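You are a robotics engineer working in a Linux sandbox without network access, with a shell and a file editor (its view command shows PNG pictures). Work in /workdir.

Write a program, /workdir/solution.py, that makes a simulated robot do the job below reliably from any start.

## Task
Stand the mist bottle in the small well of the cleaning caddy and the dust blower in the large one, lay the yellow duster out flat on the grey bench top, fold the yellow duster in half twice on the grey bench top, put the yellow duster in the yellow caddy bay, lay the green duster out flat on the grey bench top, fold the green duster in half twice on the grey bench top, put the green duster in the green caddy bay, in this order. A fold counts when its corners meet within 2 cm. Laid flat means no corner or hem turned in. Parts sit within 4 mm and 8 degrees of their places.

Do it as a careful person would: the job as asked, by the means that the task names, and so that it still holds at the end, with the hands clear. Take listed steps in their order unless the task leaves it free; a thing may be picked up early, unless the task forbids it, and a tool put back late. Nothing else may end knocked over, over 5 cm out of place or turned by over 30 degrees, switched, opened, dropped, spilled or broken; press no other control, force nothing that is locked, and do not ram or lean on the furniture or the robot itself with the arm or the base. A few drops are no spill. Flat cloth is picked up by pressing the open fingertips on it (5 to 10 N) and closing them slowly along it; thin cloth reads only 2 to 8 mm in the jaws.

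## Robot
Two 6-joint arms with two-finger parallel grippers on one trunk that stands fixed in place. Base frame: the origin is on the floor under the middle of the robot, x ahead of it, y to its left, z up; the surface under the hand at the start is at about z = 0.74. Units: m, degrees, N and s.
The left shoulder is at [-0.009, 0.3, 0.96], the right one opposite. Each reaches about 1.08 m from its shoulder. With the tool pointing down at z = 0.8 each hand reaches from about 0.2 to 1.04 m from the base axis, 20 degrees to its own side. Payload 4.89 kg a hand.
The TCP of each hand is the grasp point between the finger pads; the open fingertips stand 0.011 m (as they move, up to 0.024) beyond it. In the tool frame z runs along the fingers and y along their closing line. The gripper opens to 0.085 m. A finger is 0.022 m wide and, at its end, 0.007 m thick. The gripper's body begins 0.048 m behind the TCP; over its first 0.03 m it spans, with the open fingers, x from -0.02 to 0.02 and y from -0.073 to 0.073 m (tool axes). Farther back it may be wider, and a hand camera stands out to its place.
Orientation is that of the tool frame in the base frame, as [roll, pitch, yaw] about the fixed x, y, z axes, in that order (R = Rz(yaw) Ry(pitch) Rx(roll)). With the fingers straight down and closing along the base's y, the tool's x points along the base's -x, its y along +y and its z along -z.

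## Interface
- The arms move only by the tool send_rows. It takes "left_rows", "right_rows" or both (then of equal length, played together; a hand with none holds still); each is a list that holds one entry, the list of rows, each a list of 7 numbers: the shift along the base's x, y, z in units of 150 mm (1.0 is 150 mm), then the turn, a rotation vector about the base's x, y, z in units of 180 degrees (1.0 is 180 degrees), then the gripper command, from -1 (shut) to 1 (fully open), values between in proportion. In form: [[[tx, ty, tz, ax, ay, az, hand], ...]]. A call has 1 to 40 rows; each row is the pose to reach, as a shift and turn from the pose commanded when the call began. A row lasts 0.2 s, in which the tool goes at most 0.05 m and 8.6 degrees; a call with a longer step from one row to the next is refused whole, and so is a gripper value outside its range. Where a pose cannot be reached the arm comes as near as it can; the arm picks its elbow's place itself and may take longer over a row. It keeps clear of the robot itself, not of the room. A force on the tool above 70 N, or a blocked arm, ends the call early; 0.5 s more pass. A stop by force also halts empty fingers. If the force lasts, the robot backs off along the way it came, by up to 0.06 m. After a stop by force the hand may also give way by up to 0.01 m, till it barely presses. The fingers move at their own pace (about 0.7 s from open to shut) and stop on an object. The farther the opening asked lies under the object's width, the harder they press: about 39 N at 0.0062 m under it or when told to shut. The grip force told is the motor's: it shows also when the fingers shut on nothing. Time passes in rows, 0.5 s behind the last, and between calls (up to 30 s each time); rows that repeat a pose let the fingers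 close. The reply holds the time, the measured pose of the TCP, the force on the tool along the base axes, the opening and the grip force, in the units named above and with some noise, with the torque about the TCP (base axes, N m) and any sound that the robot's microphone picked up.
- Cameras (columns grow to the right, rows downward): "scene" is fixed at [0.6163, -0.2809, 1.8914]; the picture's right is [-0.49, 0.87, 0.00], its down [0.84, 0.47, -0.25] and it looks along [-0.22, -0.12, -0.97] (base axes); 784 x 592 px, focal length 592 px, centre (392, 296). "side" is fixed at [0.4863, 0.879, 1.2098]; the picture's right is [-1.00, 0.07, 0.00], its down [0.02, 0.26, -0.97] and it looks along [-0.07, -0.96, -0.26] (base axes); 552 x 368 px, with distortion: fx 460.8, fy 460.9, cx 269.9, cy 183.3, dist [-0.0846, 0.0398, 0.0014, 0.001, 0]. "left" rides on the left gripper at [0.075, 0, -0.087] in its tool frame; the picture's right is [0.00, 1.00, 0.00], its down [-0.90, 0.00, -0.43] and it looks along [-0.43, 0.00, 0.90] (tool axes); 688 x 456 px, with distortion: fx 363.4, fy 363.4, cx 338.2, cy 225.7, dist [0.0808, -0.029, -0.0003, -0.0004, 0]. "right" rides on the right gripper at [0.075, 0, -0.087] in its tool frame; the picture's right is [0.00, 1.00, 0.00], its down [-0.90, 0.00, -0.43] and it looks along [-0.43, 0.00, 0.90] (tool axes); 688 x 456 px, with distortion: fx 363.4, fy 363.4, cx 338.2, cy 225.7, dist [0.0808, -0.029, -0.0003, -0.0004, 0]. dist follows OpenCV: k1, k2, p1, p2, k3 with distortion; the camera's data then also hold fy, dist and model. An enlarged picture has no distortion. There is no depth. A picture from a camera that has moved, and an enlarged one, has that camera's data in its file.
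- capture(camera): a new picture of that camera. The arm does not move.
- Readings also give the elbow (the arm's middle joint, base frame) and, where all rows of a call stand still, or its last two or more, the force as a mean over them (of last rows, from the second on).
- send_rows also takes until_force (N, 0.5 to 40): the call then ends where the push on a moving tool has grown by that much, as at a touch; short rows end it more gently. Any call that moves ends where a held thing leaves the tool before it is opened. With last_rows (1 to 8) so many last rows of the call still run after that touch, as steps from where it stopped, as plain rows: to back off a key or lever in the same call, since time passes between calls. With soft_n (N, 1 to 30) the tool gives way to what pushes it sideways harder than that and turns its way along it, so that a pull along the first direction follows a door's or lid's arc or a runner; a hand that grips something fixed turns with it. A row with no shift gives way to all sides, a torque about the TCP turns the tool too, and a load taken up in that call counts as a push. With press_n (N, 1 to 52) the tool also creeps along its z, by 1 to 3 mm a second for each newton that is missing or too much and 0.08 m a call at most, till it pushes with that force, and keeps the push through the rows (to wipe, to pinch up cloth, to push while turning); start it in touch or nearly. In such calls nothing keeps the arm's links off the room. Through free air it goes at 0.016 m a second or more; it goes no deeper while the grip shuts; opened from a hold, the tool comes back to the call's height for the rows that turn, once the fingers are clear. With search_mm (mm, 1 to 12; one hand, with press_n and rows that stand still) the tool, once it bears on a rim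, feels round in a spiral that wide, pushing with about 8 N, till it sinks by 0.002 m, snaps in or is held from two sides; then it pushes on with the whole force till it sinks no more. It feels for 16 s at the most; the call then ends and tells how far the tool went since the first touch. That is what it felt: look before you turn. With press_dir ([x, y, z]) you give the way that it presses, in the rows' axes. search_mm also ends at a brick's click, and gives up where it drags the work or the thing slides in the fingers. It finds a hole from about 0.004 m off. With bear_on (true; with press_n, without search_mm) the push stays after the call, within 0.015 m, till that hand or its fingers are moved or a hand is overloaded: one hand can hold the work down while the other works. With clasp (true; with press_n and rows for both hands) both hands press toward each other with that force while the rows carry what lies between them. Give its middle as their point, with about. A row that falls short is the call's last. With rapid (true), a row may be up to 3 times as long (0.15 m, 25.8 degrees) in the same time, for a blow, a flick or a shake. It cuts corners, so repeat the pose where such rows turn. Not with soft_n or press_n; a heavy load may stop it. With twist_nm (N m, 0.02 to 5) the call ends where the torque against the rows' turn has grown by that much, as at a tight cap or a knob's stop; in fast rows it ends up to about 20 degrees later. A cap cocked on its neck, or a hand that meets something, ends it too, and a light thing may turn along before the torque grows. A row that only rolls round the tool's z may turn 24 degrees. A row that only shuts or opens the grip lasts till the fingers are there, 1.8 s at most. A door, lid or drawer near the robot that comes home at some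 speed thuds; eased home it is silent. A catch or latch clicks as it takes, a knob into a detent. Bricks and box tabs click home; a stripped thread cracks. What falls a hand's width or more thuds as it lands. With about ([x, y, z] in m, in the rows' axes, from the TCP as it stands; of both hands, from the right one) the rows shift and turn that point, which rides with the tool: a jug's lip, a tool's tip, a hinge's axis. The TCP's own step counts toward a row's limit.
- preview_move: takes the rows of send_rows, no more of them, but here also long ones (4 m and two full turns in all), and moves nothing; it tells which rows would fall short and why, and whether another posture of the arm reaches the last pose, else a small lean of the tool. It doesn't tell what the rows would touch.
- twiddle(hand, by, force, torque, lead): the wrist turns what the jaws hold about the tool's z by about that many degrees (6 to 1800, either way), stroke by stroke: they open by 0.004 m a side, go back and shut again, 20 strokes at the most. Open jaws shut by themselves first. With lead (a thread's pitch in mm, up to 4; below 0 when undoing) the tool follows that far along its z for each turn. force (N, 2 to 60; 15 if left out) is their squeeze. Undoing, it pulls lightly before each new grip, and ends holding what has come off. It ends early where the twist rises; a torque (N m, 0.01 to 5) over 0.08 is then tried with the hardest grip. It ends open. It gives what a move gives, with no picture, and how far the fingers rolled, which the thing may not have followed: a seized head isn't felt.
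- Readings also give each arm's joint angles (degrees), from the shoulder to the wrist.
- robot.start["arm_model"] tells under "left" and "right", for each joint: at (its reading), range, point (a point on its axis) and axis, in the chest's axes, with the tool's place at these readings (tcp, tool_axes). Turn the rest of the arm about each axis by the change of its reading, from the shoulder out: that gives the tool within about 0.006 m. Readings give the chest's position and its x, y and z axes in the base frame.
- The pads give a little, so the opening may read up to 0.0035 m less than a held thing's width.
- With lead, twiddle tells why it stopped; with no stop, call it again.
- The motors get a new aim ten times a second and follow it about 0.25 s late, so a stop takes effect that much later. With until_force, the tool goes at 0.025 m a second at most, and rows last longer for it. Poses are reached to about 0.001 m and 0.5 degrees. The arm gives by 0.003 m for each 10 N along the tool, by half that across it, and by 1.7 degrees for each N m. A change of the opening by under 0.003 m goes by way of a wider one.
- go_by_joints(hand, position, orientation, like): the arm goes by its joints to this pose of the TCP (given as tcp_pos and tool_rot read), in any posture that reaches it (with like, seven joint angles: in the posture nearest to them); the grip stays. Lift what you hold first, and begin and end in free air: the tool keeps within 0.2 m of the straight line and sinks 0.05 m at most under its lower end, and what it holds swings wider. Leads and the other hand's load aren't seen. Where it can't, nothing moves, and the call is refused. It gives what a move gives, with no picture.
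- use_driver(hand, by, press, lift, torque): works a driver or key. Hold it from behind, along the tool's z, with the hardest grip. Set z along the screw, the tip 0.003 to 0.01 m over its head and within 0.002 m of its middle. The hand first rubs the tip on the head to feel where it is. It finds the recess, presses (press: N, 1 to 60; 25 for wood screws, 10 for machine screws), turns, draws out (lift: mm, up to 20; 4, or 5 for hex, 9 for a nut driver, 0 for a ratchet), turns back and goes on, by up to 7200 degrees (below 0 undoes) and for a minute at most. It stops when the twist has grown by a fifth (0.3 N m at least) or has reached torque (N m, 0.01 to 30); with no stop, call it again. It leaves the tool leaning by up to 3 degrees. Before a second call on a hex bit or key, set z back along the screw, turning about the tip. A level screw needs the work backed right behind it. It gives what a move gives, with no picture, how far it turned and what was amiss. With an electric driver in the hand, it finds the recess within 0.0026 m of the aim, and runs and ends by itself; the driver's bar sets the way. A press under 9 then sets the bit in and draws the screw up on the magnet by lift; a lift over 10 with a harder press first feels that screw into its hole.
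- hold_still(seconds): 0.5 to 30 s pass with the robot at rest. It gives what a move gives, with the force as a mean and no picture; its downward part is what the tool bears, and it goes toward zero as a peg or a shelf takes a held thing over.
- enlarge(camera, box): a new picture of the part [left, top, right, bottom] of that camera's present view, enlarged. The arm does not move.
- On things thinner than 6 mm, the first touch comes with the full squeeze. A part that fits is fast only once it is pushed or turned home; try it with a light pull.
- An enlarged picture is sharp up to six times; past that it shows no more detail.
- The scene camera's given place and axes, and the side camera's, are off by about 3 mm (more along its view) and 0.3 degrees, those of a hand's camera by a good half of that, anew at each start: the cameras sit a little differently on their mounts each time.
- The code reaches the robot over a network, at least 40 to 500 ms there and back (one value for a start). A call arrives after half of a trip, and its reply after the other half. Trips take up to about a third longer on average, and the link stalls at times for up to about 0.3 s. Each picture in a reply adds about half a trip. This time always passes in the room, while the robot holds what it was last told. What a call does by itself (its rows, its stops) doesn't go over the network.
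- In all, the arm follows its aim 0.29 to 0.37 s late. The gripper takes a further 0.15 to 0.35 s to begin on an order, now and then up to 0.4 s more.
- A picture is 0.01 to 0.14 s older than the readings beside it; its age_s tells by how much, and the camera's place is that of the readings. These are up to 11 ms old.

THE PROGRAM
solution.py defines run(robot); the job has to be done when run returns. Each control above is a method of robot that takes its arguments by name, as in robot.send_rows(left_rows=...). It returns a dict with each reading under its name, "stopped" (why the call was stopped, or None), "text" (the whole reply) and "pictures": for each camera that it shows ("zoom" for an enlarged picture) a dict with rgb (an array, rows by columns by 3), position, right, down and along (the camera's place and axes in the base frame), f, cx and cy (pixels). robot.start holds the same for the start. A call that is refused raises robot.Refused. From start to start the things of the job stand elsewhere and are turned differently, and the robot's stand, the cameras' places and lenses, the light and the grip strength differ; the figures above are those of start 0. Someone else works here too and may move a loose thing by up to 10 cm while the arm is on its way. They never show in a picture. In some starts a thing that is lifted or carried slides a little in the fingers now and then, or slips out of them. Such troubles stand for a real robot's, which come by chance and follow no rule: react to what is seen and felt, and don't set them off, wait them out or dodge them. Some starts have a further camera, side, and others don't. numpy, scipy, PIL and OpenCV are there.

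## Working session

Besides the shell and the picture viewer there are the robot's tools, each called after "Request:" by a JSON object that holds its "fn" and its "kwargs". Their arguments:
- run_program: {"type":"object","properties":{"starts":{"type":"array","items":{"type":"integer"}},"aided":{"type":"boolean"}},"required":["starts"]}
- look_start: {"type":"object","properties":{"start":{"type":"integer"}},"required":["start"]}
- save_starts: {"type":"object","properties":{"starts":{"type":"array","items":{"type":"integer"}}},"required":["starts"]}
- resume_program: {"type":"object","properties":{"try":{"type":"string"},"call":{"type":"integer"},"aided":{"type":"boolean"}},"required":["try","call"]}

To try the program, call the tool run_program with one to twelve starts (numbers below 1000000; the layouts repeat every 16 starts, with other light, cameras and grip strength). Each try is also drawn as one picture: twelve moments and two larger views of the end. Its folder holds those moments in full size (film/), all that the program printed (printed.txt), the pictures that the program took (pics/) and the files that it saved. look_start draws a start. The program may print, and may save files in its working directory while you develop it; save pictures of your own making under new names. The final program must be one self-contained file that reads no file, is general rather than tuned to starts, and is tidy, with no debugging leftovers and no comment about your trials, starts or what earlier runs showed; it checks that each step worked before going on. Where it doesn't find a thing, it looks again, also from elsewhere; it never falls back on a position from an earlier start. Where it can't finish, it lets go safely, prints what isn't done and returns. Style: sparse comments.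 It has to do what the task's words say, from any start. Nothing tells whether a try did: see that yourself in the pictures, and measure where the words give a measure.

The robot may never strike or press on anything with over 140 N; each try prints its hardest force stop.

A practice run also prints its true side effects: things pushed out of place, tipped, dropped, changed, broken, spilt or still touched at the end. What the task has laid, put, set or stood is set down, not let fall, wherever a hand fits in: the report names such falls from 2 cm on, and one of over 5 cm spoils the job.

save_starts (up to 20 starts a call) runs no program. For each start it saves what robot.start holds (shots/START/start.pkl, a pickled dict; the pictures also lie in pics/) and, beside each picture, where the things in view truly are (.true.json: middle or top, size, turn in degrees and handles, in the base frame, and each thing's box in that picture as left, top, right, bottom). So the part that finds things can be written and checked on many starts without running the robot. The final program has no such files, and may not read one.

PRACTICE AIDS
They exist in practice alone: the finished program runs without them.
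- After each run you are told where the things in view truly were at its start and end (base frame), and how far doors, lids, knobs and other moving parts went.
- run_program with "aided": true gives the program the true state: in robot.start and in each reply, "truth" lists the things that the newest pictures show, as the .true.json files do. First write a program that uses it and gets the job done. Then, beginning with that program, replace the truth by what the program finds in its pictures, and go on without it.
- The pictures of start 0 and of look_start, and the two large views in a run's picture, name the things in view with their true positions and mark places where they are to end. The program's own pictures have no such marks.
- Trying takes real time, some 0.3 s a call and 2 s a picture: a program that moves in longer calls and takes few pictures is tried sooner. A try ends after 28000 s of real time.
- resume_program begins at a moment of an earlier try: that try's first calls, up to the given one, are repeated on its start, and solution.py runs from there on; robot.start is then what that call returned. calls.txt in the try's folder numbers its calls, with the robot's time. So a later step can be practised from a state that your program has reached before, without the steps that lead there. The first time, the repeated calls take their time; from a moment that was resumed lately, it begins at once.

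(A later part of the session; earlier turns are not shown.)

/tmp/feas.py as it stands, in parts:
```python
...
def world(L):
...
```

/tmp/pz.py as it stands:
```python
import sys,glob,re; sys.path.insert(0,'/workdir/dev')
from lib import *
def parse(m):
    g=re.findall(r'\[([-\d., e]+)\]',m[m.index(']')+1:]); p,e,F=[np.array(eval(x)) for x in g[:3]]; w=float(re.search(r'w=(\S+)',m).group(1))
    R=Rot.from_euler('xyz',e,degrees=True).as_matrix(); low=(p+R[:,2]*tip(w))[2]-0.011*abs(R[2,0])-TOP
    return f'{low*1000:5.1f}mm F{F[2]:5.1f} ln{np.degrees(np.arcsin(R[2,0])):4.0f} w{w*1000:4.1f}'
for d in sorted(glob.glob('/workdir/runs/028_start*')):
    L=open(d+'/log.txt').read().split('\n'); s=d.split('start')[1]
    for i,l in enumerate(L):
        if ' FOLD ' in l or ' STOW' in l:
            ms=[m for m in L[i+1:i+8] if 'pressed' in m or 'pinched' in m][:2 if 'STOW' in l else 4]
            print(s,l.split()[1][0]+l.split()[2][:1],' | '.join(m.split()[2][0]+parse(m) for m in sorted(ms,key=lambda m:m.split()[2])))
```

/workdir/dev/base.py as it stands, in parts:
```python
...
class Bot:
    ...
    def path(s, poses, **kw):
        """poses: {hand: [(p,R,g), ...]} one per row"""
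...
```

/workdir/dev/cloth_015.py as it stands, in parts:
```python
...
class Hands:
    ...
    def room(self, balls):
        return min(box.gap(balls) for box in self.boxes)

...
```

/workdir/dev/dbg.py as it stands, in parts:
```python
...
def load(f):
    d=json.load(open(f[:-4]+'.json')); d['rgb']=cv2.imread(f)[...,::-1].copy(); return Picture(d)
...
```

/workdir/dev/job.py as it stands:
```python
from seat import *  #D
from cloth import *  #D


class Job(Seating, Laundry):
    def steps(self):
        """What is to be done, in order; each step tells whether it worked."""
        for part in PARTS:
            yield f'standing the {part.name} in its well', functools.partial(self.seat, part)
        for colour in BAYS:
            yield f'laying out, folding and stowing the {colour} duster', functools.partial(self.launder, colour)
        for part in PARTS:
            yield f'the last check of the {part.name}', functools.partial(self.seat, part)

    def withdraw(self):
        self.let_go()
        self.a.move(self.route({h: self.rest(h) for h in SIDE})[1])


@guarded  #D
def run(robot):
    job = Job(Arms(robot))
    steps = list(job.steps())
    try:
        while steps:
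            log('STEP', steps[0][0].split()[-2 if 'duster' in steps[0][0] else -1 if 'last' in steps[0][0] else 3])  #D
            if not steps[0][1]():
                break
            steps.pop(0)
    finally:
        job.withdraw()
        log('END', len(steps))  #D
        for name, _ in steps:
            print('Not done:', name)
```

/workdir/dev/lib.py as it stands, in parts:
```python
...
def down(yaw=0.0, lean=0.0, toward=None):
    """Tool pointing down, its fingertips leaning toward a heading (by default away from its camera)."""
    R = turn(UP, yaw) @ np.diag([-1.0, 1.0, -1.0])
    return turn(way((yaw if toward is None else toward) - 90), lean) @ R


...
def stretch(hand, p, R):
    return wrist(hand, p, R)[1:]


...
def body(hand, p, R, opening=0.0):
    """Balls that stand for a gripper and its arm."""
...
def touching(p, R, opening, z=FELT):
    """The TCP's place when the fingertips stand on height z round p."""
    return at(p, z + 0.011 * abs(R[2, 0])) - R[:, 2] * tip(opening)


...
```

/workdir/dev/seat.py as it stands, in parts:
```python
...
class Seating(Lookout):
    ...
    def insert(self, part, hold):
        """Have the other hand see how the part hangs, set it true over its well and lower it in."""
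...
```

View /tmp/m.png

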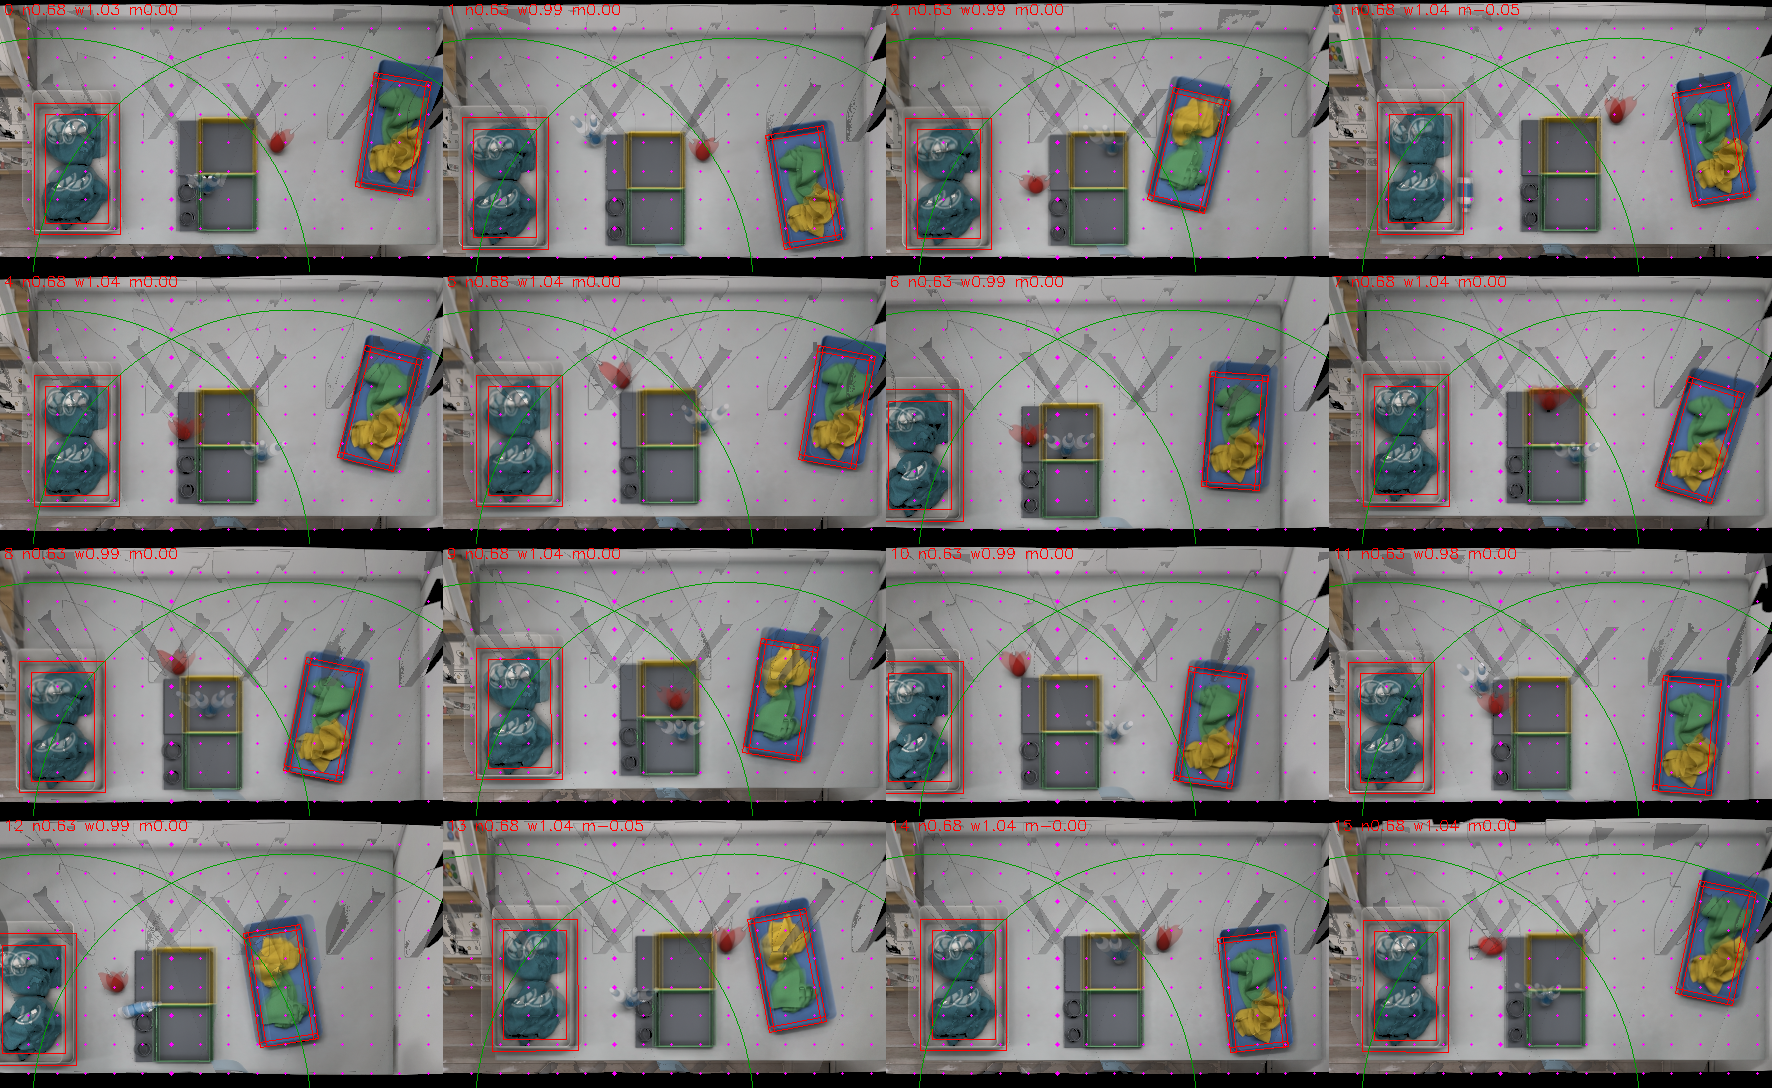

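```bash
cd /workdir; cat > /tmp/feas2.py <<'E'
import sys; sys.path.insert(0,'/tmp')
from feas import *
for L in (0,3,6):
    w=world(L); print('layout',L,round(w.near,3),round(w.mid,3))
    for dx,dy,ang in ((0.03,0,0),(0.03,0.06,0),(0.03,0.06,15),(0.03,0.06,-15),(0.06,0.04,0),(0.05,0.04,30)):
        u=way(ang); c=vec(w.near+dx+0.0725,w.mid+dy,0); S,H=c-u*0.0595,c+u*0.045; res={}
        for far,ys,yh in itertools.product(SIDE,(0,180),(0,180)):
            ok=[]
            for ls,lh in itertools.product(range(0,45,4),range(-24,33,4)):
                B=[]
                for h,p,y,l in ((OTHER[far],S,ys,ls),(far,H,yh,-lh)):
                    R=down(y+ang,l,ang); t=touching(p,R,0.045); sp,ro=stretch(h,t+UP*0.03,R); b=body(h,t,R,0.045)
                    if sp<0.808 and -150<ro<160 and w.room.gap(b)>0.002: B.append(b)
                if len(B)==2 and gap(*B)>0.012: ok.append((ls+abs(lh)+max(ls,abs(lh))/2,ls,lh))
            if ok: res[far[0],ys,yh]=[o[1:] for o in sorted(ok)[:3]]
        print(' ',dx,dy,ang,res)
E
time python3 /tmp/feas2.py; python3 - <<'E'
import pickle
s=pickle.load(open('/workdir/shots/0/start.pkl','rb'))
print([j['range'] for j in s['arm_model']['left']['joints']] if 'joints' in s['arm_model']['left'] else s['arm_model']['left'])
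E
```

```text
layout 0 0.681 0.0
  0.03 0 0 {('l', 0, 0): [(32, 8), (36, 8)], ('r', 0, 0): [(32, 8), (36, 8), (40, 4)]}
  0.03 0.06 0 {('l', 0, 0): [(28, 12), (32, 8), (32, 12)]}
  0.03 0.06 15 {('l', 0, 0): [(24, 16), (28, 12), (32, 8)], ('l', 0, 180): [(28, 0), (32, 0), (32, -4)], ('r', 0, 0): [(44, 0)]}
  0.03 0.06 -15 {('l', 0, 0): [(28, 12), (32, 8), (32, 12)], ('l', 180, 0): [(40, 12), (44, 8), (44, 12)], ('r', 0, 180): [(20, 4), (24, 0), (24, 4)]}
  0.06 0.04 0 {('l', 0, 0): [(40, 4), (44, 0), (44, 4)]}
  0.05 0.04 30 {('l', 0, 0): [(24, 16), (28, 12), (32, 8)], ('l', 0, 180): [(12, 12), (8, 16), (16, 8)]}
layout 3 0.682 -0.049
  0.03 0 0 {('r', 0, 0): [(28, 12), (32, 8), (32, 12)]}
  0.03 0.06 0 {('l', 0, 0): [(32, 8), (36, 8), (40, 4)]}
  0.03 0.06 15 {('l', 0, 0): [(28, 12), (32, 8), (32, 12)], ('l', 0, 180): [(12, 12), (16, 8), (20, 4)], ('r', 0, 0): [(40, 4), (44, 0), (44, 4)]}
  0.03 0.06 -15 {('l', 0, 0): [(32, 8), (36, 8), (40, 4)], ('l', 180, 0): [(44, 8)], ('r', 0, 0): [(32, 8)], ('r', 0, 180): [(16, 8), (20, 4), (24, 0)]}
  0.06 0.04 0 {('l', 0, 0): [(44, 0)]}
  0.05 0.04 30 {('l', 0, 0): [(32, 8), (36, 8), (40, 4)], ('l', 0, 180): [(16, 8), (20, 4), (24, 0)], ('r', 0, 0): [(44, 0)]}
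layout 6 0.631 0.0
  0.03 0 0 {('l', 0, 0): [(24, 16), (28, 12), (32, 8)], ('r', 0, 0): [(24, 16), (28, 12), (32, 8)]}
  0.03 0.06 0 {('l', 0, 0): [(12, 24), (20, 20), (16, 24)], ('r', 0, 0): [(28, 12), (32, 8), (32, 12)]}
  0.03 0.06 15 {('l', 0, 0): [(12, 24), (8, 28), (20, 20)], ('l', 0, 180): [(24, 4), (28, 0), (28, 4)], ('r', 0, 0): [(32, 8), (36, 8), (40, 4)]}
  0.03 0.06 -15 {('l', 0, 0): [(20, 20), (24, 16), (28, 12)], ('l', 180, 0): [(36, 16), (40, 12), (36, 20)], ('r', 0, 0): [(24, 16), (28, 12), (32, 8)], ('r', 0, 180): [(12, 12), (8, 16), (16, 8)]}
  0.06 0.04 0 {('l', 0, 0): [(24, 16), (28, 12), (32, 8)], ('r', 0, 0): [(32, 8), (36, 8)]}
  0.05 0.04 30 {('l', 0, 0): [(0, 32), (12, 24), (8, 28)], ('l', 0, 180): [(12, 12), (8, 16), (16, 8)], ('r', 0, 0): [(40, 4), (44, 0), (44, 4)]}
{'at': [29.89, 23.93, 0.0, 79.42, 103.35, 90.0, 29.91], 'range': [[-170.0, 170.0], [-95.0, 112.0], [0.0, 0.0], [2.0, 164.0], [-66.0, 273.0], [-170.0, 170.0], [-175.0, 175.0]], 'point': [[0.06, 0.42, 0.0], [-0.0088, 0.3004, 0.0], [-0.0088, 0.3004, 0.0], [0.206, 0.328, 0.3885], [0.5366, 0.1379, 0.298], [0.4733, 0.0278, 0.298], [0.56, -0.022, 0.198]], 'axis': [[0.0, 0.0, -1.0], [0.4984, 0.867, 0.0], [0.0, 0.0, 0.0], [0.4984, 0.867, 0.0], [-0.4984, -0.867, 0.0], [0.867, -0.4984, 0.0], [0.0, 0.0, 1.0]], 'slides': [False, False, False, False, False, False, False], 'tcp': [0.56, -0.022, 0.056], 'tool_axes': [[-1.0, -0.0004, 0.0], [-0.0004, 1.0, 0.0], [0.0, 0.0, -1.0]]}
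real	0m35.372s
user	0m35.355s
sys	0m0.236s
```

```bash
cd /workdir; cat > /tmp/pz2.py <<'E'
exec(open('/tmp/pz.py').read().split('for d in')[0])
for d in sorted(glob.glob('/workdir/runs/028_start*')):
    L=open(d+'/log.txt').read().split('\n'); s=d.split('start')[1]
    for i,l in enumerate(L):
        if ' LIGHT' in l:
            j=next((k for k in range(i,len(L)) if ' look ' in L[k]),None)
            if not j: continue
            before=[m for m in L[:i] if ' look ' in m][-1].split()[5]
            ms=[m for m in L[i:j] if 'pressed' in m or 'pinched' in m]
            print(s,before[:4],'>',L[j].split()[5][:4],'M' if any('MISHAP' in m for m in L[i:j]) else ' ',' | '.join(m.split()[2][0]+parse(m).replace('mm','').replace('  ',' ') for m in sorted(ms,key=lambda m:m.split()[2])))
E
python3 /tmp/pz2.py
```

```text
256 0.27 > 0.49   l 3.1 F 1.4 ln -0 w38.7 | l 3.2 F 3.6 ln -0 w 2.3 | l 2.8 F 3.8 ln -0 w38.5
256 0.51 > 0.47 M l 2.4 F 2.3 ln -8 w38.5 | l 5.2 F 7.5 ln -8 w 2.5 | r 2.5 F 2.1 ln -0 w38.4 | r 2.3 F 3.1 ln -0 w 0.0
256 0.45 > 0.64   l 1.0 F 3.2 ln -16 w38.3 | l 1.1 F 1.9 ln -16 w 1.9 | l 1.7 F 3.7 ln -20 w37.9 | r 2.0 F 3.1 ln -24 w38.1 | r 2.5 F 3.8 ln -24 w 3.0 | r 2.0 F 3.1 ln -24 w38.2
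258 0.20 > 0.70   l 2.9 F 2.9 ln  0 w37.7 | l 3.2 F 2.9 ln  0 w 3.3 | l 2.8 F 3.5 ln -0 w38.0 | r 4.8 F 0.9 ln -24 w38.2 | r 5.2 F 2.7 ln -24 w 3.6 | r 2.1 F 3.1 ln -24 w38.1
259 0.35 > 0.43   l 2.1 F 2.9 ln -16 w38.3 | l 2.7 F 3.3 ln -16 w 3.1 | l 2.3 F 2.8 ln -16 w38.7 | r 1.9 F 2.8 ln  0 w38.4 | r 1.8 F 5.3 ln  0 w 2.4 | r 2.8 F 2.6 ln -0 w37.9
265 0.46 > 0.46   l 2.8 F 1.4 ln  0 w38.2 | l 3.3 F 2.2 ln -0 w 2.2 | l 2.8 F 3.5 ln  0 w38.4 | r 2.2 F 2.2 ln -0 w37.6 | r 2.2 F 5.2 ln -0 w 3.5 | r 2.4 F 2.7 ln  0 w38.6
265 0.46 > 0.34   l 2.8 F 1.5 ln -0 w38.2 | l 2.9 F 2.8 ln -0 w 1.9 | l 3.7 F 3.4 ln  0 w38.6
269 0.23 > 0.28   l 1.4 F 1.5 ln -24 w37.8 | l 1.8 F 3.3 ln -24 w 2.6 | r 2.5 F 2.0 ln -16 w38.4 | r 2.8 F 3.4 ln -16 w 2.9
269 0.28 > 0.30   l 3.9 F 3.4 ln -32 w38.4 | l 3.7 F 3.7 ln -32 w 2.0 | l 2.7 F 3.6 ln -32 w38.0 | r 2.2 F 2.0 ln -16 w38.4 | r 2.3 F 2.9 ln -16 w 3.0 | r 1.6 F 2.5 ln -16 w38.0
269 0.30 > 0.30 M l 5.3 F 2.2 ln  0 w37.9 | l 5.2 F 2.3 ln  0 w 2.6 | r 2.2 F 2.8 ln  0 w38.3 | r 3.1 F 2.2 ln  0 w 0.0
272 0.26 > 0.65   l 1.4 F 2.6 ln -8 w37.8 | l 1.1 F 3.2 ln -8 w 2.9 | l 0.2 F 2.3 ln -8 w38.2 | r 2.9 F 2.6 ln  0 w37.7 | r 2.9 F 4.2 ln -0 w 2.0 | r 2.5 F 2.2 ln -0 w38.7
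272 0.28 > 0.17 M l 4.6 F 2.2 ln  0 w38.5 | l 4.6 F 3.4 ln  0 w 0.7
275 0.29 > 0.42   l 3.4 F 1.9 ln -24 w38.0 | l 3.3 F 3.0 ln -24 w 4.5 | l 3.0 F 2.1 ln -24 w38.7 | r 2.8 F 2.7 ln -8 w38.5 | r 3.3 F 2.6 ln -8 w 2.5 | r 1.0 F 3.1 ln -8 w38.5
276 0.22 > 0.21 M l 6.4 F 2.4 ln -40 w38.0 | l 7.8 F 2.2 ln -40 w 6.7 | r 3.4 F 2.1 ln -0 w38.6 | r 4.0 F 3.3 ln -0 w 0.0
276 0.20 > 0.48   l 5.1 F 1.7 ln -0 w38.2 | l 5.3 F 2.8 ln -0 w 1.7 | l 1.3 F 4.2 ln -0 w38.4
284 0.24 > 0.42   l 3.2 F 2.7 ln -8 w38.3 | l 3.9 F 2.6 ln -8 w 3.2 | r 3.2 F 1.8 ln -0 w38.5 | r 7.4 F 8.9 ln  0 w 4.8
284 0.28 > 0.30 M l 3.1 F 2.6 ln  0 w38.3 | l 3.4 F 2.6 ln -0 w 0.1 | r 3.4 F 1.8 ln -0 w38.3 | r 3.8 F 3.5 ln  0 w 4.9
285 0.20 > 0.31   l 4.6 F 2.3 ln  8 w38.6 | l 5.4 F 1.6 ln  8 w 5.2 | l 2.5 F 2.8 ln -16 w38.0 | r 3.9 F 2.1 ln -32 w38.9 | r 4.7 F 1.9 ln -32 w 2.1 | r 1.7 F 4.3 ln -32 w39.1
285 0.32 > 0.34   l 2.2 F 2.6 ln -16 w38.5 | l 2.9 F 4.7 ln -16 w 2.9 | l 2.3 F 2.7 ln -20 w37.9 | r 2.1 F 2.2 ln -16 w37.5 | r 1.9 F 3.1 ln -16 w 2.4 | r 2.0 F 1.8 ln -16 w38.6
285 0.34 > 0.38   r 2.7 F 1.3 ln  8 w38.3 | r 2.6 F 3.9 ln  8 w 2.6 | r 1.6 F 4.6 ln  0 w38.2
285 0.25 > 0.39   l 3.7 F 2.2 ln  0 w38.5 | l 4.4 F 3.1 ln  0 w 3.0 | l 2.9 F 3.5 ln -0 w38.7
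285 0.40 > 0.45   l 2.2 F 2.1 ln  8 w38.5 | l 3.4 F 5.3 ln  8 w 3.2 | l 1.9 F 3.8 ln  8 w37.9 | r 3.0 F 2.0 ln  0 w37.6 | r 3.6 F 1.9 ln  0 w 2.8 | r 3.0 F 4.5 ln  0 w38.6
285 0.45 > 0.39   l 3.4 F 1.7 ln  0 w38.1 | l 3.5 F 4.5 ln  0 w 2.8
308 0.18 > 0.57   l 2.4 F 3.1 ln -16 w38.6 | l 3.4 F 1.9 ln -16 w 3.1 | l 1.6 F 3.1 ln -16 w37.6 | r 2.4 F 2.9 ln -8 w38.4 | r 2.3 F 4.5 ln -8 w 2.7 | r 2.2 F 2.5 ln -8 w38.3
308 0.31 > 0.58   l 1.9 F 2.7 ln -40 w38.3 | l 2.2 F 4.5 ln -40 w 2.1 | r 2.2 F 2.4 ln -0 w39.0 | r 2.8 F 2.8 ln -0 w 1.8
317 0.20 > 0.20 M l 5.0 F 3.1 ln -0 w38.0 | l 4.6 F 3.8 ln -0 w 2.0 | r 2.8 F 2.6 ln -16 w38.2 | r 2.8 F 2.9 ln -16 w 0.0
317 0.26 > 0.29   l 6.6 F 1.8 ln  0 w38.4 | l 5.7 F 3.7 ln -0 w 3.0 | l 3.7 F 4.0 ln -20 w38.8 | r 5.0 F 1.3 ln -0 w37.6 | r 7.3 F 2.4 ln -0 w 2.4 | r 3.7 F 1.8 ln -12 w38.1
317 0.29 > 0.40   l 2.1 F 2.5 ln -8 w37.9 | l 2.1 F 3.7 ln -8 w 2.0 | l 1.2 F 3.4 ln -20 w38.0 | r 2.5 F 2.7 ln -16 w38.6 | r 3.1 F 1.4 ln -16 w 2.7 | r 3.1 F 3.9 ln -16 w38.9
317 0.35 > 0.69   l 1.7 F 2.5 ln -32 w37.8 | l 1.9 F 3.8 ln -32 w 2.8 | l 2.6 F 3.7 ln -32 w38.4 | r 3.0 F 1.9 ln -16 w37.9 | r 3.1 F 3.6 ln -16 w 2.0 | r 1.4 F 3.7 ln -16 w38.0
```

```bash
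cd /workdir; sed -i 's/-150<ro<160/abs(ro)<169/; s/for dx,dy,ang in .*/for dx,dy,ang in ((0.045,0.02,0),(0.045,0.06,0),(0.045,0.1,0),(0.05,0.03,8),(0.05,0.07,8),(0.06,0.03,16),(0.06,0.07,16)):/; s/itertools.product(SIDE,(0,180),(0,180))/itertools.product(["left"],(0,),(0,180))/; s/ok.append((ls+abs(lh)+max(ls,abs(lh))\/2,ls,lh))/ok.append((ls+abs(lh)+max(ls,abs(lh))\/2,ls,lh,round(ro)))/; s/for L in (0,3,6)/for L in (0,3,6,13,14)/' /tmp/feas2.py; python3 /tmp/feas2.py
```

```text
layout 0 0.681 0.0
  0.045 0.02 0 {('l', 0, 0): [(32, 8, 17), (36, 8, 17), (40, 4, 18)], ('l', 0, 180): [(24, 8, -163), (28, 4, -162), (32, 0, -162)]}
  0.045 0.06 0 {('l', 0, 0): [(32, 8, 15), (36, 8, 15), (40, 4, 15)], ('l', 0, 180): [(24, 8, -165), (28, 4, -165), (32, 0, -164)]}
  0.045 0.1 0 {('l', 0, 0): [(28, 12, 12), (32, 8, 12), (32, 12, 12)], ('l', 0, 180): [(20, 12, -168), (24, 8, -168), (28, 4, -167)]}
  0.05 0.03 8 {('l', 0, 0): [(32, 8, 24), (36, 8, 24), (40, 4, 25)], ('l', 0, 180): [(20, 8, -156), (24, 4, -155), (28, 0, -155)]}
  0.05 0.07 8 {('l', 0, 0): [(28, 12, 21), (32, 8, 21), (32, 12, 21)], ('l', 0, 180): [(16, 12, -159), (20, 8, -159), (24, 4, -158)]}
  0.06 0.03 16 {('l', 0, 0): [(32, 8, 31), (36, 8, 31), (40, 4, 32)], ('l', 0, 180): [(16, 8, -149), (20, 4, -148), (24, 0, -147)]}
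  0.06 0.07 16 {('l', 0, 0): [(28, 12, 28), (32, 8, 29), (32, 12, 28)], ('l', 0, 180): [(16, 12, -152), (20, 8, -151), (24, 4, -151)]}
layout 3 0.682 -0.049
  0.045 0.02 0 {('l', 0, 180): [(32, 0, -159), (36, 0, -159), (36, -4, -158)]}
  0.045 0.06 0 {('l', 0, 0): [(40, 4, 18), (44, 0, 19), (44, 4, 18)], ('l', 0, 180): [(28, 4, -162), (32, 0, -161), (32, 4, -162)]}
  0.045 0.1 0 {('l', 0, 0): [(32, 8, 15), (36, 8, 15), (40, 4, 16)], ('l', 0, 180): [(24, 8, -165), (28, 4, -164), (32, 0, -164)]}
  0.05 0.03 8 {('l', 0, 180): [(28, 0, -152), (32, 0, -152), (32, -4, -151)]}
  0.05 0.07 8 {('l', 0, 0): [(32, 8, 24), (36, 8, 24), (40, 4, 25)], ('l', 0, 180): [(20, 8, -156), (24, 4, -155), (28, 0, -154)]}
  0.06 0.03 16 {('l', 0, 0): [(44, 0, 36)], ('l', 0, 180): [(24, 0, -144), (28, 0, -144), (28, -4, -144)]}
  0.06 0.07 16 {('l', 0, 0): [(40, 4, 32), (44, 0, 33), (44, 4, 32)], ('l', 0, 180): [(20, 4, -148), (24, 0, -147), (24, 4, -148)]}
layout 6 0.631 0.0
  0.045 0.02 0 {('l', 0, 0): [(24, 16, 17), (28, 12, 18), (32, 8, 18)], ('l', 0, 180): [(12, 16, -163), (16, 12, -162), (16, 16, -163)]}
  0.045 0.06 0 {('l', 0, 0): [(20, 20, 14), (24, 16, 15), (28, 12, 15)], ('l', 0, 180): [(8, 20, -166), (16, 16, -165), (12, 20, -166)]}
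  0.045 0.1 0 {('l', 0, 0): [(12, 24, 11), (20, 20, 12), (16, 24, 11)], ('l', 0, 180): [(4, 24, -169), (16, 16, -168), (12, 20, -168)]}
  0.05 0.03 8 {('l', 0, 0): [(20, 20, 22), (24, 16, 23), (28, 12, 24)], ('l', 0, 180): [(12, 16, -157), (16, 12, -156), (8, 20, -158)]}
  0.05 0.07 8 {('l', 0, 0): [(20, 20, 20), (24, 16, 21), (28, 12, 22)], ('l', 0, 180): [(12, 16, -159), (16, 12, -158), (8, 20, -160)]}
  0.06 0.03 16 {('l', 0, 0): [(20, 20, 29), (24, 16, 30), (28, 12, 31)], ('l', 0, 180): [(12, 12, -149), (8, 16, -150), (16, 8, -148)]}
  0.06 0.07 16 {('l', 0, 0): [(12, 24, 25), (20, 20, 26), (16, 24, 25)], ('l', 0, 180): [(12, 16, -152), (16, 12, -152), (8, 20, -154)]}
layout 13 0.682 -0.051
  0.045 0.02 0 {('l', 0, 180): [(32, 0, -159), (36, 0, -159), (36, -4, -158)]}
  0.045 0.06 0 {('l', 0, 0): [(40, 4, 19), (44, 0, 19), (44, 4, 19)], ('l', 0, 180): [(28, 4, -161), (32, 0, -161), (32, 4, -161)]}
  0.045 0.1 0 {('l', 0, 0): [(32, 8, 16), (36, 8, 16), (40, 4, 16)], ('l', 0, 180): [(24, 8, -164), (28, 4, -164), (32, 0, -164)]}
  0.05 0.03 8 {('l', 0, 180): [(28, 0, -152), (32, 0, -152), (32, -4, -151)]}
  0.05 0.07 8 {('l', 0, 0): [(40, 4, 25), (44, 0, 26), (44, 4, 25)], ('l', 0, 180): [(24, 4, -155), (28, 0, -154), (28, 4, -155)]}
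  0.06 0.03 16 {('l', 0, 0): [(44, 0, 36)], ('l', 0, 180): [(24, 0, -144), (28, 0, -144), (28, -4, -144)]}
  0.06 0.07 16 {('l', 0, 0): [(40, 4, 33), (44, 0, 33), (44, 4, 33)], ('l', 0, 180): [(20, 4, -147), (24, 0, -147), (24, 4, -147)]}
layout 14 0.682 -0.001
  0.045 0.02 0 {('l', 0, 0): [(40, 4, 18)], ('l', 0, 180): [(28, 4, -162), (32, 0, -162), (32, 4, -162)]}
  0.045 0.06 0 {('l', 0, 0): [(32, 8, 15), (36, 8, 15), (40, 4, 15)], ('l', 0, 180): [(24, 8, -165), (28, 4, -165), (32, 0, -164)]}
  0.045 0.1 0 {('l', 0, 0): [(28, 12, 12), (32, 8, 12), (32, 12, 12)], ('l', 0, 180): [(20, 12, -168), (24, 8, -168), (28, 4, -167)]}
  0.05 0.03 8 {('l', 0, 0): [(32, 8, 24), (36, 8, 24), (40, 4, 25)], ('l', 0, 180): [(20, 8, -156), (24, 4, -155), (28, 0, -155)]}
  0.05 0.07 8 {('l', 0, 0): [(28, 12, 21), (32, 8, 22), (32, 12, 21)], ('l', 0, 180): [(16, 12, -159), (20, 8, -158), (24, 4, -158)]}
  0.06 0.03 16 {('l', 0, 0): [(32, 8, 31), (36, 8, 31), (40, 4, 32)], ('l', 0, 180): [(16, 8, -149), (20, 4, -148), (24, 0, -147)]}
  0.06 0.07 16 {('l', 0, 0): [(28, 12, 28), (32, 8, 29), (32, 12, 28)], ('l', 0, 180): [(16, 12, -152), (20, 8, -151), (24, 4, -151)]}
```

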